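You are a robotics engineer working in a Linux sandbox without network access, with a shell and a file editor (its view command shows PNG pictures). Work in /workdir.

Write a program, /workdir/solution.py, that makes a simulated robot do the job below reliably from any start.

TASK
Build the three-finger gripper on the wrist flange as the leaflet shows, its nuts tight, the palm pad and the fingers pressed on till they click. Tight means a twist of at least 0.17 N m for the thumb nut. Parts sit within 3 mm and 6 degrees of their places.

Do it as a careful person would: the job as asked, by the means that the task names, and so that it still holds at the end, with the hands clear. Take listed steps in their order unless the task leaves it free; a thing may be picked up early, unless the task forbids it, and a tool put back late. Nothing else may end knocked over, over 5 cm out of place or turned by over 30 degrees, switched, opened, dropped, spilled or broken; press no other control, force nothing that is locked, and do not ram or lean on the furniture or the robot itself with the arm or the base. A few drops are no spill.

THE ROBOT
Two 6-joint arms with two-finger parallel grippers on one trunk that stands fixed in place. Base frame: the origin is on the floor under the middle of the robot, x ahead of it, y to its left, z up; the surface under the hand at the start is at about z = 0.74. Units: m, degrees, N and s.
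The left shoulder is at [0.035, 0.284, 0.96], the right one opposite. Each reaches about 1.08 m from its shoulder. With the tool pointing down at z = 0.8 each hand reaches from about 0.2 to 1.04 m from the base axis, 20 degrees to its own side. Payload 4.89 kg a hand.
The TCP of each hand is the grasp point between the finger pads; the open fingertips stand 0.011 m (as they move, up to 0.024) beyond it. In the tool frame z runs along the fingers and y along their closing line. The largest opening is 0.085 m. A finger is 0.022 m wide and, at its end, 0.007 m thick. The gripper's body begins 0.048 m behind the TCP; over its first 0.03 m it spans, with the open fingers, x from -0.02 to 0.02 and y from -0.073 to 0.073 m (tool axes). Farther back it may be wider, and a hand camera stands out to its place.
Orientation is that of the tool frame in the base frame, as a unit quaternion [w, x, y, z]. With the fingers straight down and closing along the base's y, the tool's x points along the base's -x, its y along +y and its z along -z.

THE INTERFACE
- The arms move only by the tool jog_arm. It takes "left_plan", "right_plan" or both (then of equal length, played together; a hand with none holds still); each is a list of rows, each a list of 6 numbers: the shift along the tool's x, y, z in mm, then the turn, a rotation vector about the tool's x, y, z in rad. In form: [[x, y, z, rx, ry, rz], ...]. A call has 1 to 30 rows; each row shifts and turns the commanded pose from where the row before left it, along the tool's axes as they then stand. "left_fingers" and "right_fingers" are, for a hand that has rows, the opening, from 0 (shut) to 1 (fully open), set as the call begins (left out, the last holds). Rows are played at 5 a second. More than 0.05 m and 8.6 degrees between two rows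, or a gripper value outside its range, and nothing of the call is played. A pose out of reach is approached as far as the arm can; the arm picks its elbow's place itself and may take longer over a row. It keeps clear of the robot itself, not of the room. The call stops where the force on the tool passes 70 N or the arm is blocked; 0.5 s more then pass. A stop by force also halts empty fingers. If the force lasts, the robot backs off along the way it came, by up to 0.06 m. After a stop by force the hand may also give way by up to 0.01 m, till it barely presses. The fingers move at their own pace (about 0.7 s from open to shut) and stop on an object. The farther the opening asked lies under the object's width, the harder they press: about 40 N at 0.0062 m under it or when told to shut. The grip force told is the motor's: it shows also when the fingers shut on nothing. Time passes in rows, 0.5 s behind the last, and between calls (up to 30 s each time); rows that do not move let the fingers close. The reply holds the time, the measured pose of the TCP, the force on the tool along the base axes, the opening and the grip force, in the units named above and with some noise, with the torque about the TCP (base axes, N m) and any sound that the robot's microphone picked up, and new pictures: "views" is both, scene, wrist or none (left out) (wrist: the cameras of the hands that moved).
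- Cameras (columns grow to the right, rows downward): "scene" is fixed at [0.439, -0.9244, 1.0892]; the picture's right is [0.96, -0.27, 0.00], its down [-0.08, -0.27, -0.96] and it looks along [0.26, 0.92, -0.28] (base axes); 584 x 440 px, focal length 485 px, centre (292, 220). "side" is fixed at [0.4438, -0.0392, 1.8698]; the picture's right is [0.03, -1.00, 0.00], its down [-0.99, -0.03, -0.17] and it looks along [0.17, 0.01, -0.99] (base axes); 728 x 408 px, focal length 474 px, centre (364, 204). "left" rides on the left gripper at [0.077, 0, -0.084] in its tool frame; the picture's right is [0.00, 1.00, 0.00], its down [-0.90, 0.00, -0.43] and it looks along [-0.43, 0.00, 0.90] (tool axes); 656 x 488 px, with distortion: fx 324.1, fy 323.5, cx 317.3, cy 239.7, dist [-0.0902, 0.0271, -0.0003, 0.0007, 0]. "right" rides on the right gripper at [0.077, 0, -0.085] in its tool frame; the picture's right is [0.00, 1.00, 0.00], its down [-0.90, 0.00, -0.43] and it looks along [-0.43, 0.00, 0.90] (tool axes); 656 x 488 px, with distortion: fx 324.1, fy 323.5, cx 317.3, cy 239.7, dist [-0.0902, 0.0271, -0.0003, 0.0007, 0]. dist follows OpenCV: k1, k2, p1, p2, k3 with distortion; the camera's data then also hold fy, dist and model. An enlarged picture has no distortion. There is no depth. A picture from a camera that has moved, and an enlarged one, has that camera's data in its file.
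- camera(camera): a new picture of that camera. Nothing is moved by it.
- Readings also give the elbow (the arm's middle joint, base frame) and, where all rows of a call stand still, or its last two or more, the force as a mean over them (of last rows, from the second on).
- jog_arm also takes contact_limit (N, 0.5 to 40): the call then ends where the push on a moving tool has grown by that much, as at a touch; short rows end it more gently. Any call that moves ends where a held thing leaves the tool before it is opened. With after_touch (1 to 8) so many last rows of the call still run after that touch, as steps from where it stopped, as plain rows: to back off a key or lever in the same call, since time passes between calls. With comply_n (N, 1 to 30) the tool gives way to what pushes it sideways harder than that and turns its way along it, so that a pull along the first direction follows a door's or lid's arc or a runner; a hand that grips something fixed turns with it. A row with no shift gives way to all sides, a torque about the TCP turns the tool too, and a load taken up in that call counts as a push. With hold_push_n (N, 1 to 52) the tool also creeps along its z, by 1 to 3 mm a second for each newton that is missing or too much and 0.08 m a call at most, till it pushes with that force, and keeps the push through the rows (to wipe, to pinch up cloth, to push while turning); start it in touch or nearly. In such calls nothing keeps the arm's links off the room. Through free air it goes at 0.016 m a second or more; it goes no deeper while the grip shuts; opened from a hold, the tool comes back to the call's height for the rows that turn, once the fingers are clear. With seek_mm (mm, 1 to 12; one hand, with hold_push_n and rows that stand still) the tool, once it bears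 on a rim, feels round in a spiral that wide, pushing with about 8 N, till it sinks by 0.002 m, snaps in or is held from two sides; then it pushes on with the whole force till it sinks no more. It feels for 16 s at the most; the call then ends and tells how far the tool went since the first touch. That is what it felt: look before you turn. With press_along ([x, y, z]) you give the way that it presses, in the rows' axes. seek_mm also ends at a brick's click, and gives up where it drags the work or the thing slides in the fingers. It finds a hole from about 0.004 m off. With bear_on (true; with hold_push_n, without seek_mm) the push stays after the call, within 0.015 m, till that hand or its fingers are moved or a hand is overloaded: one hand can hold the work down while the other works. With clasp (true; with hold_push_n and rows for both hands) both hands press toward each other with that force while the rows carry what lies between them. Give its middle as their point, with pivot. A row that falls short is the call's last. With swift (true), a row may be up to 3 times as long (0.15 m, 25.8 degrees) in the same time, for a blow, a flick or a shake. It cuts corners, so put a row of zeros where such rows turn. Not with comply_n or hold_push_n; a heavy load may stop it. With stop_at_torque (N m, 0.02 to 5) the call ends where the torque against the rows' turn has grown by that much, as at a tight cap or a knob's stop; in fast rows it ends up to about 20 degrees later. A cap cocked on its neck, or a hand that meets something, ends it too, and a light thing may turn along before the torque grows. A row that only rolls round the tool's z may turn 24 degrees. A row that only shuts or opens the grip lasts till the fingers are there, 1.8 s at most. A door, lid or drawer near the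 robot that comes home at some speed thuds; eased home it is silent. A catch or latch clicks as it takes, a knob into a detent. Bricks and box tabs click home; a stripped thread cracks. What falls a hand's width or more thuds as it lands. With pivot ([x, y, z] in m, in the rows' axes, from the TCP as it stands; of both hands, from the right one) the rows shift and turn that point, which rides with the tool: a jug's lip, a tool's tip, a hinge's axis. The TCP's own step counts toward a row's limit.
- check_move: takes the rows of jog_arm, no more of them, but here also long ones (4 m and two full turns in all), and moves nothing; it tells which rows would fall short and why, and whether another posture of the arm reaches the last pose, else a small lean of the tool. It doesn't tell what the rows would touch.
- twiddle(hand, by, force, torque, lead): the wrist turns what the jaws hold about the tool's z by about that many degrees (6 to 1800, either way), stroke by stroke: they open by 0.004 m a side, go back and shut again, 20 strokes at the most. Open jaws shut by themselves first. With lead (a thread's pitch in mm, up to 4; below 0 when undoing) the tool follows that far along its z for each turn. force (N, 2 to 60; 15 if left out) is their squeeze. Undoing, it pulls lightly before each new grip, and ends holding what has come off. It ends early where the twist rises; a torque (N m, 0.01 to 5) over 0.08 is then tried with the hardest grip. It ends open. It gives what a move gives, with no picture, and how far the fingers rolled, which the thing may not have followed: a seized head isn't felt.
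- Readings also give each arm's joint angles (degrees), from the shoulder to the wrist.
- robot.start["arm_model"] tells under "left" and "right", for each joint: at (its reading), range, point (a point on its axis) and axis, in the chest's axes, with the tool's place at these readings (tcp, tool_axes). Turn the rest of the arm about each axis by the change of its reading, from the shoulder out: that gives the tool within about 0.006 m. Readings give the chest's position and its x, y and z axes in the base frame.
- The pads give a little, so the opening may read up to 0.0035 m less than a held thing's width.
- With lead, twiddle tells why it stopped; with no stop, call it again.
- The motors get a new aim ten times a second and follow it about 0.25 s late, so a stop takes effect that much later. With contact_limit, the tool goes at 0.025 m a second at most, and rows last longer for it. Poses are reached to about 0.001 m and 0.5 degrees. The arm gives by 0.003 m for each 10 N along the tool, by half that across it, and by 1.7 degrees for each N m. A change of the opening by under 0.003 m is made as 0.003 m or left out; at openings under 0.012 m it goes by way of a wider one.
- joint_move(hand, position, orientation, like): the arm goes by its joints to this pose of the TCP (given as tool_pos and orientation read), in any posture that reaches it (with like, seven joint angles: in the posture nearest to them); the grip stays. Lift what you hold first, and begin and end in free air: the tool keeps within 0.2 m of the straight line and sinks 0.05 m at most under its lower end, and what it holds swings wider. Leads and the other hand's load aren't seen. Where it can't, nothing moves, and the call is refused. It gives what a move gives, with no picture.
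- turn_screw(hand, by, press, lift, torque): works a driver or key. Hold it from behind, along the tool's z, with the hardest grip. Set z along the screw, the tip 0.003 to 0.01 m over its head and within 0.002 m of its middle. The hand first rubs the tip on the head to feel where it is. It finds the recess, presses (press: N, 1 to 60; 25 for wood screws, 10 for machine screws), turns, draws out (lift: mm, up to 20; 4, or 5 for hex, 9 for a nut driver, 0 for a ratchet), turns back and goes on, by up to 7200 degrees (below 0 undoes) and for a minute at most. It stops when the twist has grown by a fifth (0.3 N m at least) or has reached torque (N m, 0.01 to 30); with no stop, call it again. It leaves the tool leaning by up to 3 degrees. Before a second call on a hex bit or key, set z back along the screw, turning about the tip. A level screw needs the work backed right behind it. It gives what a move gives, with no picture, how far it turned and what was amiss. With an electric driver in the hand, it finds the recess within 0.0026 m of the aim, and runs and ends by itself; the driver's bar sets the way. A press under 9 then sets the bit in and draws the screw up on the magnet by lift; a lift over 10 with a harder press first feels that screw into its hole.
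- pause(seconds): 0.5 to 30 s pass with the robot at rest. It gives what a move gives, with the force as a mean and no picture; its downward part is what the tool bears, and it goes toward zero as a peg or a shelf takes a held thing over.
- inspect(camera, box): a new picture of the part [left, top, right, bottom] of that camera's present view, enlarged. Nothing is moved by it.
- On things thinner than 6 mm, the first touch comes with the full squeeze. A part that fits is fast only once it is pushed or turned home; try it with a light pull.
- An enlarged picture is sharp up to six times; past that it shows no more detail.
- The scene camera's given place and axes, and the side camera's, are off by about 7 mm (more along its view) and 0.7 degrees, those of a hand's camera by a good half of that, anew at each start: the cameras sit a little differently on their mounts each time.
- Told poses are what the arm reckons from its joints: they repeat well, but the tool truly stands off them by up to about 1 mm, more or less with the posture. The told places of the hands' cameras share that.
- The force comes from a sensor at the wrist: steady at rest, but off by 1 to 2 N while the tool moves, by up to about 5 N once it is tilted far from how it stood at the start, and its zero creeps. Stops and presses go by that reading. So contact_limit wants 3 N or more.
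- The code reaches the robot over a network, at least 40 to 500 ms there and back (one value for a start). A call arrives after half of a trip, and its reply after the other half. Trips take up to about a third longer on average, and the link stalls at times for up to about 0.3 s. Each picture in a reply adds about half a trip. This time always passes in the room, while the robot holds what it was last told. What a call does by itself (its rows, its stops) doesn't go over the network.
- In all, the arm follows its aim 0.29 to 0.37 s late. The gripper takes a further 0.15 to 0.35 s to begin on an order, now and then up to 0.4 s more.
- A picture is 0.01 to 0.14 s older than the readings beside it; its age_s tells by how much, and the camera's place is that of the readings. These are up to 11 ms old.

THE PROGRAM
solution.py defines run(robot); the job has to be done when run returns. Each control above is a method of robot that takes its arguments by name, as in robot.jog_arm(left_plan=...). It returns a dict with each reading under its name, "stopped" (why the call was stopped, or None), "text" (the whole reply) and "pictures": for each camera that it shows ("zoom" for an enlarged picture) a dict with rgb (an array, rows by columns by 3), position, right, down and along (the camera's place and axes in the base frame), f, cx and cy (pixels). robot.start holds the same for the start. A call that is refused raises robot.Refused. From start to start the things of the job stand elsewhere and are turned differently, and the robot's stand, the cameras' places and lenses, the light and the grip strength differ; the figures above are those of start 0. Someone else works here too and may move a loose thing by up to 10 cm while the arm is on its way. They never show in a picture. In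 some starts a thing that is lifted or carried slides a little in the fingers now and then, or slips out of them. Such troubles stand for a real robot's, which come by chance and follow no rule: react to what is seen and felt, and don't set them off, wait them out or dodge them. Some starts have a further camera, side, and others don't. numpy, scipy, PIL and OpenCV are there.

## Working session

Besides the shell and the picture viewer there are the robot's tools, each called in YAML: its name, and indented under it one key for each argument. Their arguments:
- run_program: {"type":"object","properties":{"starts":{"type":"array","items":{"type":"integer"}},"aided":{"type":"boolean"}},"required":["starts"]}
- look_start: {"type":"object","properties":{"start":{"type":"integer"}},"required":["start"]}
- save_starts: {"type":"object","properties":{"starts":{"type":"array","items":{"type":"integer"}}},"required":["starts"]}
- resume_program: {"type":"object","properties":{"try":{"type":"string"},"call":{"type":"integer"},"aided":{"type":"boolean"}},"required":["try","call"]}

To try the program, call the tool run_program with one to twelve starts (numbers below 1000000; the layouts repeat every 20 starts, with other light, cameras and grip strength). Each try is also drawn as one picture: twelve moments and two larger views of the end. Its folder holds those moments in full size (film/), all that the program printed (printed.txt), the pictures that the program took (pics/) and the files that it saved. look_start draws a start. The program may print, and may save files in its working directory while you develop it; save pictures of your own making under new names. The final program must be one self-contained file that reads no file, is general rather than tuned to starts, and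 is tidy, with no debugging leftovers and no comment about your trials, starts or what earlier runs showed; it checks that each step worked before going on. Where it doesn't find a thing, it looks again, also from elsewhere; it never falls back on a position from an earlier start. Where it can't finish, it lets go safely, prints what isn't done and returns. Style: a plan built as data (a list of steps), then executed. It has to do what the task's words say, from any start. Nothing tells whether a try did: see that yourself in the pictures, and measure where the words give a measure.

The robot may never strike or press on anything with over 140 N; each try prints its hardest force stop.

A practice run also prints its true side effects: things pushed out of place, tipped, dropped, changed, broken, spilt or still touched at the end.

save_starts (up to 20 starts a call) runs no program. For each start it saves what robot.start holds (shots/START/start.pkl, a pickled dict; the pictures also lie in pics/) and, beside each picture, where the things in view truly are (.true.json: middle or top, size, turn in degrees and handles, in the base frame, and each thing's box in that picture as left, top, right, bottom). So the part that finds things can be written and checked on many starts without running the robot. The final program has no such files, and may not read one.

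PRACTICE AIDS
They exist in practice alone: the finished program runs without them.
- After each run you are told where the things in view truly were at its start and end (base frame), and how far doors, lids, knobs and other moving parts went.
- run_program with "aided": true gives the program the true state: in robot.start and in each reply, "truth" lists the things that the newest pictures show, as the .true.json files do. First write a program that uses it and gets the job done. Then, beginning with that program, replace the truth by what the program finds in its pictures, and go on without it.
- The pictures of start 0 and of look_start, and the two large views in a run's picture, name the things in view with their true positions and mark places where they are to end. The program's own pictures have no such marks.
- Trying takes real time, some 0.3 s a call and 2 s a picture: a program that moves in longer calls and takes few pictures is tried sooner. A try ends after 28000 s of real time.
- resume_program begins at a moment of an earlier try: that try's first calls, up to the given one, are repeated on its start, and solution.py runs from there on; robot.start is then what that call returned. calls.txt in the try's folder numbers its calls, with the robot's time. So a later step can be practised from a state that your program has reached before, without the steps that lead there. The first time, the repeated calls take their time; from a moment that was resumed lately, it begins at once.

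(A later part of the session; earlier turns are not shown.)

run_program:
  starts: [16,17,18,19]

```text
start 16: the program ran to its end; ended at 33 s after 27 calls; force stops 0; side effects: none; picture: runs/011_start16/film.png
truly, at the start (base frame, m): servo motor middle [0.706, 0.218, 0.761], turned 39.0 degrees; spacer sleeve middle [0.654, 0.101, 0.754], turned 173.0 degrees; spacer sleeve middle [0.613, 0.275, 0.754], turned 67.0 degrees; spacer sleeve middle [0.609, 0.371, 0.754], turned 4.0 degrees; guide plate middle [0.821, 0.219, 0.752], turned -15.0 degrees; cam disc middle [0.948, 0.406, 0.749], turned -40.0 degrees; finger slider middle [0.592, -0.035, 0.756], turned 90.0 degrees; finger slider middle [0.583, -0.119, 0.756], turned 142.0 degrees; finger slider middle [0.661, -0.337, 0.756], turned 23.0 degrees; cover plate middle [0.898, -0.152, 0.751], turned -104.0 degrees; thumb nut middle [0.998, -0.34, 0.749], turned 128.0 degrees; thumb nut middle [0.724, -0.34, 0.749], turned -6.0 degrees; thumb nut middle [0.854, -0.257, 0.749], turned 171.0 degrees; palm pad middle [0.872, -0.346, 0.748], turned 40.0 degrees; gripper finger middle [0.901, -0.013, 0.75], turned -78.0 degrees; gripper finger middle [0.701, 0.013, 0.758], turned 86.0 degrees
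truly, at the end (base frame, m): servo motor middle [0.706, 0.218, 0.761], turned 39.0 degrees; spacer sleeve middle [0.654, 0.101, 0.754], turned 173.0 degrees; spacer sleeve middle [0.613, 0.275, 0.754], turned 67.0 degrees; spacer sleeve middle [0.609, 0.371, 0.754], turned 4.0 degrees; guide plate middle [0.821, 0.219, 0.752], turned -15.0 degrees; cam disc middle [0.948, 0.406, 0.749], turned -40.0 degrees; finger slider middle [0.592, -0.035, 0.756], turned 90.0 degrees; finger slider middle [0.583, -0.119, 0.756], turned 142.0 degrees; finger slider middle [0.661, -0.337, 0.756], turned 23.0 degrees; cover plate middle [0.898, -0.152, 0.751], turned -104.0 degrees; thumb nut middle [0.998, -0.34, 0.749], turned 128.0 degrees; thumb nut middle [0.724, -0.34, 0.749], turned -6.0 degrees; thumb nut middle [0.854, -0.257, 0.749], turned 171.0 degrees; palm pad middle [0.872, -0.346, 0.748], turned 40.0 degrees; gripper finger middle [0.901, -0.013, 0.75], turned -78.0 degrees; gripper finger middle [0.701, 0.013, 0.758], turned 86.0 degrees

start 17: the program ran to its end; ended at 33 s after 27 calls; force stops 0; side effects: none; picture: runs/011_start17/film.png
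truly, at the start (base frame, m): servo motor middle [0.53, -0.01, 0.761], turned 138.0 degrees; spacer sleeve middle [0.552, 0.307, 0.754], turned -128.0 degrees; spacer sleeve middle [0.894, 0.004, 0.754], turned 47.0 degrees; spacer sleeve middle [0.676, 0.246, 0.754], turned 106.0 degrees; guide plate middle [0.803, 0.203, 0.752], turned -89.0 degrees; cam disc middle [0.725, 0.415, 0.749], turned 115.0 degrees; finger slider middle [0.579, -0.348, 0.756], turned 23.0 degrees; finger slider middle [0.625, 0.234, 0.756], turned -32.0 degrees; finger slider middle [0.631, -0.028, 0.758], turned 131.0 degrees; cover plate middle [0.835, -0.14, 0.751], turned -79.0 degrees; thumb nut middle [0.697, 0.161, 0.749], turned -121.0 degrees; thumb nut middle [0.753, -0.286, 0.749], turned -84.0 degrees; thumb nut middle [1.016, -0.355, 0.749], turned 92.0 degrees; palm pad middle [0.682, -0.333, 0.748], turned 133.0 degrees; gripper finger middle [0.62, 0.068, 0.753], turned -153.0 degrees; gripper finger middle [0.816, -0.289, 0.75], turned -101.0 degrees
truly, at the end (base frame, m): servo motor middle [0.53, -0.01, 0.761], turned 138.0 degrees; spacer sleeve middle [0.552, 0.307, 0.754], turned -128.0 degrees; spacer sleeve middle [0.894, 0.004, 0.754], turned 47.0 degrees; spacer sleeve middle [0.676, 0.246, 0.754], turned 106.0 degrees; guide plate middle [0.803, 0.203, 0.752], turned -89.0 degrees; cam disc middle [0.725, 0.415, 0.749], turned 115.0 degrees; finger slider middle [0.579, -0.348, 0.756], turned 23.0 degrees; finger slider middle [0.625, 0.234, 0.756], turned -32.0 degrees; finger slider middle [0.631, -0.028, 0.758], turned 131.0 degrees; cover plate middle [0.835, -0.14, 0.751], turned -79.0 degrees; thumb nut middle [0.697, 0.161, 0.749], turned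 -121.0 degrees; thumb nut middle [0.753, -0.286, 0.749], turned -84.0 degrees; thumb nut middle [1.016, -0.355, 0.749], turned 92.0 degrees; palm pad middle [0.682, -0.333, 0.748], turned 133.0 degrees; gripper finger middle [0.62, 0.068, 0.753], turned -153.0 degrees; gripper finger middle [0.816, -0.289, 0.75], turned -101.0 degrees

start 18: the program ran to its end; ended at 45 s after 27 calls; force stops 0; side effects: none; picture: runs/011_start18/film.png
truly, at the start (base frame, m): servo motor middle [0.529, 0.036, 0.761], turned 152.0 degrees; spacer sleeve middle [0.776, 0.075, 0.754], turned 161.0 degrees; spacer sleeve middle [0.864, 0.3, 0.754], turned 97.0 degrees; spacer sleeve middle [0.885, 0.35, 0.754], turned 42.0 degrees; guide plate middle [0.609, 0.27, 0.752], turned 72.0 degrees; cam disc middle [0.561, 0.415, 0.749], turned 25.0 degrees; finger slider middle [0.752, 0.02, 0.761], turned 130.0 degrees; finger slider middle [0.565, -0.028, 0.756], turned -19.0 degrees; finger slider middle [0.493, -0.199, 0.756], turned -110.0 degrees; cover plate middle [0.76, -0.106, 0.751], turned 31.0 degrees; thumb nut middle [0.782, -0.283, 0.749], turned -137.0 degrees; thumb nut middle [0.618, -0.062, 0.749], turned -163.0 degrees; thumb nut middle [0.598, -0.323, 0.749], turned -96.0 degrees; palm pad middle [0.721, -0.311, 0.748], turned -72.0 degrees; gripper finger middle [0.511, 0.139, 0.75], turned -133.0 degrees; gripper finger middle [0.502, -0.126, 0.75], turned 110.0 degrees
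truly, at the end (base frame, m): servo motor middle [0.529, 0.036, 0.761], turned 152.0 degrees; spacer sleeve middle [0.776, 0.075, 0.754], turned 161.0 degrees; spacer sleeve middle [0.864, 0.3, 0.754], turned 97.0 degrees; spacer sleeve middle [0.885, 0.35, 0.754], turned 42.0 degrees; guide plate middle [0.609, 0.27, 0.752], turned 72.0 degrees; cam disc middle [0.561, 0.415, 0.749], turned 25.0 degrees; finger slider middle [0.752, 0.02, 0.761], turned 130.0 degrees; finger slider middle [0.565, -0.028, 0.756], turned -19.0 degrees; finger slider middle [0.493, -0.199, 0.756], turned -110.0 degrees; cover plate middle [0.76, -0.106, 0.751], turned 31.0 degrees; thumb nut middle [0.782, -0.283, 0.749], turned -137.0 degrees; thumb nut middle [0.618, -0.062, 0.749], turned -163.0 degrees; thumb nut middle [0.598, -0.323, 0.749], turned -96.0 degrees; palm pad middle [0.721, -0.311, 0.748], turned -72.0 degrees; gripper finger middle [0.511, 0.139, 0.75], turned -133.0 degrees; gripper finger middle [0.502, -0.126, 0.75], turned 110.0 degrees

start 19: the program ran to its end; ended at 33 s after 27 calls; force stops 0; side effects: none; picture: runs/011_start19/film.png
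truly, at the start (base frame, m): servo motor middle [0.729, 0.195, 0.761], turned 14.0 degrees; spacer sleeve middle [0.538, 0.233, 0.754], turned 99.0 degrees; spacer sleeve middle [0.536, 0.096, 0.754], turned 69.0 degrees; spacer sleeve middle [0.463, 0.415, 0.754], turned -137.0 degrees; guide plate middle [0.622, 0.388, 0.752], turned -59.0 degrees; cam disc middle [0.442, 0.322, 0.749], turned 71.0 degrees; finger slider middle [0.787, 0.044, 0.756], turned 136.0 degrees; finger slider middle [0.506, -0.288, 0.756], turned -153.0 degrees; finger slider middle [0.518, 0.012, 0.756], turned -89.0 degrees; cover plate middle [0.701, -0.054, 0.751], turned -174.0 degrees; thumb nut middle [0.766, -0.199, 0.749], turned -40.0 degrees; thumb nut middle [0.644, -0.153, 0.749], turned 166.0 degrees; thumb nut middle [0.774, 0.103, 0.749], turned 2.0 degrees; palm pad middle [0.751, -0.274, 0.748], turned 159.0 degrees; gripper finger middle [0.777, 0.176, 0.75], turned 57.0 degrees; gripper finger middle [0.466, 0.101, 0.75], turned 132.0 degrees
truly, at the end (base frame, m): servo motor middle [0.729, 0.195, 0.761], turned 14.0 degrees; spacer sleeve middle [0.538, 0.233, 0.754], turned 99.0 degrees; spacer sleeve middle [0.536, 0.096, 0.754], turned 69.0 degrees; spacer sleeve middle [0.463, 0.415, 0.754], turned -137.0 degrees; guide plate middle [0.622, 0.388, 0.752], turned -59.0 degrees; cam disc middle [0.442, 0.322, 0.749], turned 71.0 degrees; finger slider middle [0.787, 0.044, 0.756], turned 136.0 degrees; finger slider middle [0.506, -0.288, 0.756], turned -153.0 degrees; finger slider middle [0.518, 0.012, 0.756], turned -89.0 degrees; cover plate middle [0.701, -0.054, 0.751], turned -174.0 degrees; thumb nut middle [0.766, -0.199, 0.749], turned -40.0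 degrees; thumb nut middle [0.644, -0.153, 0.749], turned 166.0 degrees; thumb nut middle [0.774, 0.103, 0.749], turned 2.0 degrees; palm pad middle [0.751, -0.274, 0.748], turned 159.0 degrees; gripper finger middle [0.777, 0.176, 0.75], turned 57.0 degrees; gripper finger middle [0.466, 0.101, 0.75], turned 132.0 degrees
```

```bash
cd /workdir && ls -la . src dev runs && cat src/a_geometry.py
```

```text
.:
total 56
drwxr-xr-x  8 agent agent  4096 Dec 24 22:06 .
drwxr-xr-x 22 root  root   4096 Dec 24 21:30 ..
drwxr-xr-x  2 agent agent  4096 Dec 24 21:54 dev
drwxr-xr-x  2 agent agent  4096 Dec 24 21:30 pics
drwxr-xr-x 29 agent agent  4096 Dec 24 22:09 runs
drwxr-xr-x 22 agent agent  4096 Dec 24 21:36 shots
-rw-r--r--  1 agent agent 19362 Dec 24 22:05 solution.py
drwxr-xr-x  2 agent agent  4096 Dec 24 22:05 src
drwxr-xr-x  3 agent agent  4096 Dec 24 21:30 start0

dev:
total 36
drwxr-xr-x 2 agent agent 4096 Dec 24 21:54 .
drwxr-xr-x 8 agent agent 4096 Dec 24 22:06 ..
-rw-r--r-- 1 agent agent 3535 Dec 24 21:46 base.py
-rw-r--r-- 1 agent agent 5224 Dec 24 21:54 bundle.py
-rw-r--r-- 1 agent agent 5544 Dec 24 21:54 geo.py
-rw-r--r-- 1 agent agent 2927 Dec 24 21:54 models.py
-rw-r--r-- 1 agent agent  583 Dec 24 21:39 mont.py

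runs:
total 116
drwxr-xr-x 29 agent agent 4096 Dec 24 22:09 .
drwxr-xr-x  8 agent agent 4096 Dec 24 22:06 ..
drwxr-xr-x  4 agent agent 4096 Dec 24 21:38 002_start0
drwxr-xr-x  4 agent agent 4096 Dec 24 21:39 003_start0
drwxr-xr-x  3 agent agent 4096 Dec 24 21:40 004_start1
drwxr-xr-x  4 agent agent 4096 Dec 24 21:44 005_start0
drwxr-xr-x  4 agent agent 4096 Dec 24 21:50 006_start0
drwxr-xr-x  4 agent agent 4096 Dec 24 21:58 007_start0
drwxr-xr-x  4 agent agent 4096 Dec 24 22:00 008_start0
drwxr-xr-x  4 agent agent 4096 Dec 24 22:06 009_start0
drwxr-xr-x  4 agent agent 4096 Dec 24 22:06 009_start1
drwxr-xr-x  4 agent agent 4096 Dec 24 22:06 009_start2
drwxr-xr-x  4 agent agent 4096 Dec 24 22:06 009_start3
drwxr-xr-x  4 agent agent 4096 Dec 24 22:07 010_start10
drwxr-xr-x  4 agent agent 4096 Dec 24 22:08 010_start11
drwxr-xr-x  4 agent agent 4096 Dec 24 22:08 010_start12
drwxr-xr-x  4 agent agent 4096 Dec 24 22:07 010_start13
drwxr-xr-x  4 agent agent 4096 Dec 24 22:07 010_start14
drwxr-xr-x  4 agent agent 4096 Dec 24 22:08 010_start15
drwxr-xr-x  4 agent agent 4096 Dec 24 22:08 010_start4
drwxr-xr-x  4 agent agent 4096 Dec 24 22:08 010_start5
drwxr-xr-x  4 agent agent 4096 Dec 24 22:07 010_start6
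drwxr-xr-x  4 agent agent 4096 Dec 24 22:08 010_start7
drwxr-xr-x  4 agent agent 4096 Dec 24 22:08 010_start8
drwxr-xr-x  4 agent agent 4096 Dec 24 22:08 010_start9
drwxr-xr-x  4 agent agent 4096 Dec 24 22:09 011_start16
drwxr-xr-x  4 agent agent 4096 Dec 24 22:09 011_start17
drwxr-xr-x  4 agent agent 4096 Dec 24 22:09 011_start18
drwxr-xr-x  4 agent agent 4096 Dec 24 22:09 011_start19

src:
total 32
drwxr-xr-x 2 agent agent 4096 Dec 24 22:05 .
drwxr-xr-x 8 agent agent 4096 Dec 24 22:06 ..
-rw-r--r-- 1 agent agent 2580 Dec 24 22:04 a_geometry.py
-rw-r--r-- 1 agent agent 9841 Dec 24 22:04 b_shapes.py
-rw-r--r-- 1 agent agent 5959 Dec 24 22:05 d_arm.py
"""Builds the three-finger gripper on the wrist flange, in the leaflet's order.

Parts are found by fitting edge models to the hand cameras' pictures. Each one is taken with a grip that is checked
against everything round it (by way of a free spot on the bench where it first has to be turned), measured again in the
jaws just over its place, put in by feel, and checked. Shapes are written in mm; all else is in m, degrees and N.
"""
import itertools
import math
from dataclasses import dataclass, field
from functools import lru_cache

import cv2
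import numpy as np
from scipy.spatial.transform import Rotation

MM = 0.001
X, Y, Z = np.eye(3)


class Trouble(Exception):
    """A try at a step went wrong; the step may be tried again."""


class GiveUp(Exception):
    """The job cannot be finished."""


# ------------------------------------------------------------------------------------------------------- geometry

def unit(v):
    v = np.asarray(v, float)
    return v / np.maximum(np.linalg.norm(v, axis=-1, keepdims=True), 1e-12)


def length(v):
    return float(np.linalg.norm(v))


def wrap(angle, period=360):
    return (angle + period / 2) % period - period / 2


def pose(R, p):
    T = np.eye(4)
    T[:3, :3], T[:3, 3] = R, p
    return T


def frame(p=(0, 0, 0), rx=0, ry=0, rz=0):
    return pose(Rotation.from_euler("xyz", [rx, ry, rz], degrees=True).as_matrix(), p)


def twist(v):
    """The pose for a shift v[:3] and a rotation vector v[3:]."""
    return pose(cv2.Rodrigues(np.array(v[3:], float))[0], v[:3])


def untwist(T):
    return np.r_[T[:3, 3], Rotation.from_matrix(T[:3, :3]).as_rotvec()]


def inv(T):
    return pose(T[:3, :3].T, -T[:3, :3].T @ T[:3, 3])


def carry(T, points):
    return np.asarray(points, float) @ T[:3, :3].T + T[:3, 3]


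def shifted(T, by):
    return pose(T[:3, :3], T[:3, 3] + by)


def apart(A, B):
    """Distance and angle between two poses."""
    d = untwist(inv(A) @ B)
    return length(d[:3]), math.degrees(length(d[3:]))


def angle(a, b):
    return math.degrees(math.acos(max(-1.0, min(1.0, float(a @ b)))))


def bearing(v):
    return math.degrees(math.atan2(v[1], v[0]))


def swing(a, b):
    """The shortest turn that takes direction a to direction b, as a rotation vector."""
    axis = np.cross(a, b)
    return math.radians(angle(a, b)) * (unit(axis) if length(axis) > 1e-9 else unit(np.cross(a, a[[1, 2, 0]] + X)))


def turned(T, rotvec, about):
    """T turned about a point, in the base frame."""
    return twist(np.r_[about, rotvec]) @ shifted(T, -np.asarray(about))


DOWN = frame(ry=180)
```

```bash
cd /workdir && cat src/b_shapes.py src/d_arm.py
```

```text
# --------------------------------------------------------------------------------------------------------- shapes

@dataclass
class Piece:
    """Edges from a to b with the normals of their two faces; a convex solid also has its bounding planes."""
    a: np.ndarray
    b: np.ndarray
    na: np.ndarray
    nb: np.ndarray
    planes: np.ndarray = None

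    def moved(self, T):
        R, planes = T[:3, :3], None
        if self.planes is not None:
            normals = self.planes[:, :3] @ R.T
            planes = np.c_[normals, self.planes[:, 3] + normals @ T[:3, 3]]
        return Piece(carry(T, self.a), carry(T, self.b), self.na @ R.T, self.nb @ R.T, planes)


def circle(r, z, n=32, at=(0, 0)):
    a = np.arange(n) * 2 * np.pi / n
    return np.c_[at[0] + r * np.cos(a), at[1] + r * np.sin(a), np.full(n, float(z))]


def rectangle(sx, sy, z, r=0, at=(0, 0)):
    return np.array([[at[0] + i * (sx / 2 - r) + r * math.cos(a), at[1] + j * (sy / 2 - r) + r * math.sin(a), z]
                     for k, (i, j) in enumerate([(1, 1), (-1, 1), (-1, -1), (1, -1)])
                     for a in (np.radians(90 * k + np.linspace(0, 90, 5)) if r else [0])])


def blunt_triangle(flat, corner):
    h = (2 * flat - corner) / math.sqrt(3)
    return np.concatenate([carry(frame(rz=a), [[corner, -h, 0], [corner, h, 0]]) for a in (0, 120, 240)])


def inset(outline, by, z):
    """A convex outline drawn in on all sides, at height z."""
    xy = np.array(outline, float)[:, :2]
    n = unit(np.roll(xy, -1, 0) - xy)[:, ::-1] * [-1, 1]
    n *= np.sign(np.sum(n * (xy.mean(0) - xy)))
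    m = np.roll(n, 1, 0)
    return np.c_[xy + by * (n + m) / (1 + np.sum(n * m, 1))[:, None], np.full(len(xy), float(z))]


def loft(rings):
    """The convex solid through rings of equally many points."""
    def flat(*arrays):
        return np.concatenate([a.reshape(-1, 3) for a in arrays])
    V = np.array(rings, float)
    W, middle = np.roll(V, -1, 1), flat(V).mean(0)
    sides = unit(np.cross(W[1:] - V[:-1], V[1:] - W[:-1]))
    sides *= np.sign(np.sum(sides * ((V[1:] + W[:-1]) / 2 - middle), -1))[..., None]
    caps = unit(np.cross(V, W).sum(1))[[0, -1]]
    caps *= np.sign(np.sum(caps * (V[[0, -1]].mean(1) - middle), -1))[:, None]
    faces = np.concatenate([np.broadcast_to(caps[0], V[:1].shape), sides, np.broadcast_to(caps[1], V[:1].shape)])
    normals = flat(sides, caps)
    return Piece(flat(V, V[:-1]), flat(W, V[1:]), flat(faces[:-1], sides), flat(faces[1:], np.roll(sides, 1, 1)),
                 np.c_[normals, np.max(flat(V) @ normals.T, 0)])


def mark(ring, normal=Z):
    """A closed line on a face: a hole's rim, a label's border."""
    normals = np.tile(normal, (len(ring), 1))
    return Piece(ring, np.roll(ring, -1, 0), normals, normals)


def chamfered(z0, z1, low, high):
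    return [(low, z0)] * bool(low) + [(0, z0 + low), (0, z1 - high)] + [(high, z1)] * bool(high)


def cylinder(r, z0, z1, low=0, high=0, at=(0, 0)):
    return loft([circle(r - c, z, 96 if r > 30 else 32, at) for c, z in chamfered(z0, z1, low, high)])


def block(sx, sy, z0, z1, r=0, low=0, high=0, at=(0, 0)):
    return loft([rectangle(sx - 2 * c, sy - 2 * c, z, r and r - c, at) for c, z in chamfered(z0, z1, low, high)])


def prism(outline, z0, z1, high=0):
    return loft([inset(outline, c, z) for c, z in chamfered(z0, z1, 0, high)])


def thrice(*pieces):
    return [p.moved(frame(rz=a)) for a in (0, 120, 240) for p in pieces]


class Shape:
    """Points along a thing's edges, for finding it in pictures, and its solids, for what it hides."""

    def __init__(self, pieces, step=1.0):
        a, b, na, nb = (np.concatenate([getattr(p, key) for p in pieces]) for key in ("a", "b", "na", "nb"))
        drawn = np.concatenate([np.full(len(p.a), p.planes is None) for p in pieces])
        size = np.linalg.norm(b - a, axis=1)
        counts = np.where(size > 0.3, np.maximum(np.round(size / step), 1), 0).astype(int)
        i = np.repeat(np.arange(len(a)), counts)
        along = np.concatenate([(np.arange(n) + 0.5) / n for n in counts if n])
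        self.points = (a[i] + along[:, None] * (b - a)[i]) * MM
        self.tangents, self.na, self.nb = unit(b - a)[i], na[i], nb[i]
        self.sharp = (drawn | (np.sum(na * nb, 1) < 0.87))[i]
        self.solids = [(p.planes[:, :3], p.planes[:, 3] * MM, p.a.mean(0) * MM,
                        np.linalg.norm(p.a - p.a.mean(0), axis=1).max() * MM) for p in pieces if p.planes is not None]
        self.corners = a * MM
        self.middle = (self.corners.min(0) + self.corners.max(0)) / 2
        self.radius = np.linalg.norm(self.corners - self.middle, axis=1).max()

    def hides(self, points, eye, grow=-0.05 * MM):
        """Which of the points the solids hide from the eye."""
        hidden, sight = np.zeros(len(points), bool), eye - points
        towards = unit(sight)
        for normals, offsets, centre, radius in self.solids:
            rel = centre - points
            near = np.sum(rel * rel, 1) - np.sum(rel * towards, 1) ** 2 < (radius + abs(grow)) ** 2
            k = np.flatnonzero(near & ~hidden)
            if len(k):
                rate = sight[k] @ normals.T
                cross = (offsets + grow - points[k] @ normals.T) / np.where(abs(rate) < 1e-12, 1e-12, rate)
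                hidden[k] = np.where(rate < 0, cross, 0).max(1) < np.where(rate >= 0, cross, 1).min(1)
        return hidden

    def seen(self, eye, most=None):
        """The indices of the edge points that show from the eye: creases and outlines."""
        sight = eye - self.points
        a, b = np.sum(sight * self.na, 1) > 0, np.sum(sight * self.nb, 1) > 0
        k = np.flatnonzero(np.where(self.sharp, a | b, a != b))
        if most and len(k) > most:
            k = k[np.linspace(0, len(k) - 1, most).astype(int)]
        return k[~self.hides(self.points[k], eye)]

    @lru_cache(maxsize=None)
    def cloud(self, spacing=2.5 * MM):
        """Points that stand for the thing in checks for room."""
        points = [self.points]
        for normals, offsets, centre, radius in self.solids:
            ticks = np.arange(-radius, radius, max(2 * spacing, radius / 16))
            grid = centre + np.stack(np.meshgrid(ticks, ticks, ticks), -1).reshape(-1, 3)
            for normal, offset in zip(normals[-2:], offsets[-2:]):
                face = grid[abs(grid @ normal - offset) <= ticks[1] - ticks[0]] if len(ticks) > 1 else grid[:0]
                face = face - np.outer(face @ normal - offset, normal)
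                points.append(face[(face @ normals.T - offsets).max(1, initial=-1) < 1e-6])
        points = np.concatenate(points)
        return points[np.unique(np.round(points / spacing), axis=0, return_index=True)[1]]


def cam_slot(half, z):
    """The outline of one of the cam disc's spiral slots."""
    a = np.radians(np.linspace(-36.5, 22.3, 12))
    line = (26 + 9.1 * a)[:, None] * np.c_[np.cos(a), np.sin(a)]
    t = unit(np.gradient(line, axis=0))
    n = t[:, ::-1] * [1, -1]
    arc = np.radians(np.arange(30, 180, 30))[:, None]
    ends = [line[k] + s * (half + 0.15) * (np.cos(arc) * n[k] + np.sin(arc) * t[k]) for k, s in ((-1, 1), (0, -1))]
    outline = np.concatenate([line + half * n, ends[0], (line - half * n)[::-1], ends[1]])
    return np.c_[outline, np.full(len(outline), z)]


def finger_pieces():
    side_on = [prism([(-10, 13), (10, 13), (12.9, 46.1), (-1, 44)], -8.55, 8.55),
               prism([(-1, 44), (12.9, 46.1), (-3, 80), (-9.95, 78)], -8.55, 8.55),
               prism([(-3, 50.7), (-10, 76.9), (-12.75, 76.15), (-5.75, 49.95)], -7.4, 7.4)]
    side_on += [mark(circle(3, s * 8.85, 16, at), s * Z) for s in (1, -1) for at in ((1, 20), (6, 45.1))]
    return [block(20, 21.5, 0, 13, 2)] + [p.moved(frame(rx=90)) for p in side_on]


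STUD_CIRCLE = 48
SHAPES = {
    "flange": Shape([block(155.3, 155.3, 0, 7.9, 8), cylinder(60.85, 7.9, 19.7), block(56.6, 38, 19.7, 27.6, 3, at=(12, 0)),
                     mark(rectangle(50.4, 32.4, 27.6, at=(12, 0))), mark(rectangle(11.1, 80.2, 7.9, at=(-70.1, 0)))]
                    + [cylinder(5.9, 7.9, 12.5, at=(i * 64, j * 64)) for i in (1, -1) for j in (1, -1)]
                    + thrice(cylinder(3.85, 19.7, 87.7, 0, 0.95, (-STUD_CIRCLE, 0))), 1.5),
    "servo": Shape([block(46, 28, 0, 28, 2.5, 0.4, 0.4, (12, 0)), cylinder(7, 28, 34, 0, 0.8),
                    prism(blunt_triangle(4.5, 6.25), 34, 43, 1), mark(rectangle(18, 22, 28, at=(22, 0)))]),
    "sleeve": Shape([cylinder(9, 0, 28, 0.45, 0.45), mark(circle(5.3, 28)), mark(circle(4.35, 27.1)),
                     mark(circle(5.3, 0), -Z)]),
    "guide": Shape([cylinder(61, 0, 5), mark(circle(7.9, 5))]
                   + thrice(cylinder(9.4, 5, 24, at=(-STUD_CIRCLE, 0)), mark(circle(4.5, 24, at=(-STUD_CIRCLE, 0))),
                            block(21, 21, 5, 11.6, at=(47.5, 0)),
                            *[block(21, 5.5, 5, 24.3, 0, 0, 1.4, (47.5, s * 13.25)) for s in (1, -1)]), 1.5),
    "cam": Shape([cylinder(35.1, 0, 5.8), cylinder(10.95, 5.8, 16.95), mark(inset(blunt_triangle(4.75, 6.55), 0, 16.95))]
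                 + thrice(mark(cam_slot(4.4, 5.8)), mark(cam_slot(3.4, 4.8)))),
    "slider": Shape([block(38, 20, 0, 12, 2, 0.7, 0.5, (-3, 0)), block(14, 16, 12, 19.7, 0, 0, 0.8),
                     prism([(-4.5, -3.45), (4.5, -5.45), (4.5, 5.45), (-4.5, 3.45)], 19.7, 32.1, 1.2),
                     cylinder(3, -5, 0, 1, 0, (-15, 0))]),
    "cover": Shape([cylinder(61, 0, 5.3), cylinder(10, 5.3, 20.6, 0, 1.2)]
                   + thrice(mark(circle(4.65, 5.3, at=(-STUD_CIRCLE, 0))), mark(rectangle(25.35, 17.9, 5.3, at=(40.65, 0)))),
                   1.5),
    "nut": Shape([cylinder(11.6, 7, 18), cylinder(7.7, 0, 7), mark(circle(4.65, 18)), mark(circle(4.65, 0), -Z)]),
    "pad": Shape([cylinder(15.5, 0, 14.7, 0, 1.5)]),
    "finger": Shape(finger_pieces()),
}


# ----------------------------------------------------------------------------------------------------------- arms

STILL = [0.0] * 6
FULL_GAP = 0.085
CAMERA = frame((0.0768, 0, -0.0846), rx=-25.46, rz=90)


def fingertip(gap):
    """How far the fingertips stand beyond the TCP at this opening."""
    return math.sqrt(0.0575 ** 2 - (gap / 2 - 0.0057) ** 2) - 0.033


def lean_and_turn(T):
    """A tool's orientation as a lean from the vertical (a rotation vector) and a turn about the vertical."""
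    lean = swing(-Z, T[:3, 2])
    return lean, bearing(twist(np.r_[0, 0, 0, -lean])[:3, :3] @ T[:3, 1]) - 90


class Arm:
    """One arm: its readings, its kinematics, and its moves."""

    def __init__(self, robot, side):
        self.robot, self.side = robot, side
        self.sign = 1 if side == "left" else -1
        self.mount = np.eye(4)              # the camera's error on its mount, once measured
        self.sounds = ""
        self.read(robot.start)
        self.aim = self.T                   # the commanded pose
        model = robot.start["arm_model"][side]
        chest = pose(np.transpose(robot.start["chest axes"]), robot.start["chest position"])
        at = carry(chest, model["point"] + [model["tcp"]])
        across = chest[:3, :3] @ model["axis"][1]

        def span(i, j):
            return length(np.cross(at[j] - at[i], across))
        self.base, self.range = at[0], np.array(model["range"])[[0, 1, 3, 4, 5, 6]]
        self.upper, self.fore, self.link = span(1, 3), span(3, 4), span(5, 6) / math.sqrt(2)
        self.offset = (at[5] - at[0]) @ across
        self.hand = length(at[7] - at[6]) + self.link

    def read(self, reply):
        w, x, y, z = reply[self.side + "_orientation"]
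        self.T = pose(Rotation.from_quat([x, y, z, w]).as_matrix(), reply[self.side + "_tool_pos"])
        self.gap = reply[self.side + "_finger_gap"]
        self.force = np.array(reply.get(self.side + "_mean force", reply[self.side + "_ft_force"]))
        self.joints = np.array(reply[self.side + "_joint angles"])[[0, 1, 3, 4, 5, 6]]
        self.reply = reply
        return reply

    def posture(self, T, spare=8):
        """The joint angles for a tool pose and balls (x, y, z, radius) round the wrist; None if it is out of reach."""
        z = T[:3, 2]
        wrist = T[:3, 3] - self.hand * z
        out = wrist - self.base
        if math.hypot(out[0], out[1]) < 0.25:
            return None
        pan = math.atan2(out[1], out[0]) - math.asin(self.offset / math.hypot(out[0], out[1]))
        ahead, across = np.array([math.cos(pan), math.sin(pan), 0]), np.array([-math.sin(pan), math.cos(pan), 0])
        link = unit(np.cross(z, across))
        u, v = (out - self.link * link) @ ahead, (out - self.link * link)[2]
        bend = (u * u + v * v - self.upper ** 2 - self.fore ** 2) / (2 * self.upper * self.fore)
        if abs(bend) >= 1:
            return None
        elbow = math.acos(bend)
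        lift = math.atan2(u, v) - math.atan2(self.fore * math.sin(elbow), self.upper + self.fore * bend)
        roll = math.atan2(-T[:3, 0] @ np.cross(link, z), T[:3, 1] @ np.cross(link, z))
        q = np.degrees([-self.sign * pan, lift, elbow, lift + elbow + math.atan2(link[2], link @ ahead),
                        math.acos(-self.sign * z @ across), self.sign * roll])
        if (q < self.range[:, 0] + spare).any() or (q > self.range[:, 1] - spare).any() or q[2] < 2 + 2 * spare:
            return None
        joint = wrist - self.link * link
        forearm = joint - self.offset * across
        balls = [(T[:3, 3] - 0.15 * z, 0.045), (wrist, 0.06), (wrist - 0.03 * z, 0.055), (joint, 0.06),
                 (joint - 0.03 * link, 0.055), (forearm, 0.06), (forearm - 0.3 * self.offset * across, 0.055)]
        return q, np.array([np.r_[p, r] for p, r in balls])

    def way(self, start, goal, step):
        """Poses from start to goal, turning the way round that the last joint allows."""
        (lean0, turn0), (lean1, turn1) = lean_and_turn(start), lean_and_turn(goal)
        turn = wrap(turn1 - turn0)
        ends = [self.posture(T, -3) for T in (start, goal)]
        if all(ends):
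            change = ends[1][0] - ends[0][0]
            turn += 360 * round((self.sign * (change[5] - change[0]) - turn) / 360)
        swept = math.hypot(math.degrees(length(lean1 - lean0)), turn) * 1.1
        n = max(1, math.ceil(length(goal[:3, 3] - start[:3, 3]) / step), math.ceil(swept / 8))
        return [twist(np.r_[(1 - s) * start[:3, 3] + s * goal[:3, 3], (1 - s) * lean0 + s * lean1])
                @ frame(rz=turn0 + s * turn) @ DOWN for s in np.arange(1, n + 1) / n]

    def play(self, poses, gap=None, **options):
        """Plays a list of poses; tells whether they ran to their end."""
        if gap is not None:
            options[self.side + "_fingers"] = float(np.clip(gap / FULL_GAP, 0, 1))
        for i in range(0, len(poses), 30):
            batch = poses[i:i + 30]
            rows = [(untwist(inv(a) @ b) * [1000, 1000, 1000, 1, 1, 1]).tolist() for a, b in zip([self.aim] + batch, batch)]
            reply = self.read(self.robot.jog_arm(**{self.side + "_plan": rows}, **options))
            self.aim = self.T if reply["stopped"] else batch[-1]
            if reply["stopped"]:
                return False
        return True

    def move(self, *goals, gap=None, step=0.04):
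        """Goes through free air by way of the goals."""
        for _ in range(3):
            poses = []
            for goal in goals:
                poses += self.way(poses[-1] if poses else self.aim, goal, step)
            if not self.play(poses + [poses[-1]], gap):
                raise Trouble(f"the {self.side} arm was stopped: {self.reply['stopped']}")
            off, turn = apart(self.T, goals[-1])
            if off < 0.002 and turn < 1.2:
                return
            self.aim, goals = self.T, goals[-1:]
        raise Trouble(f"the {self.side} arm does not reach its pose")
```

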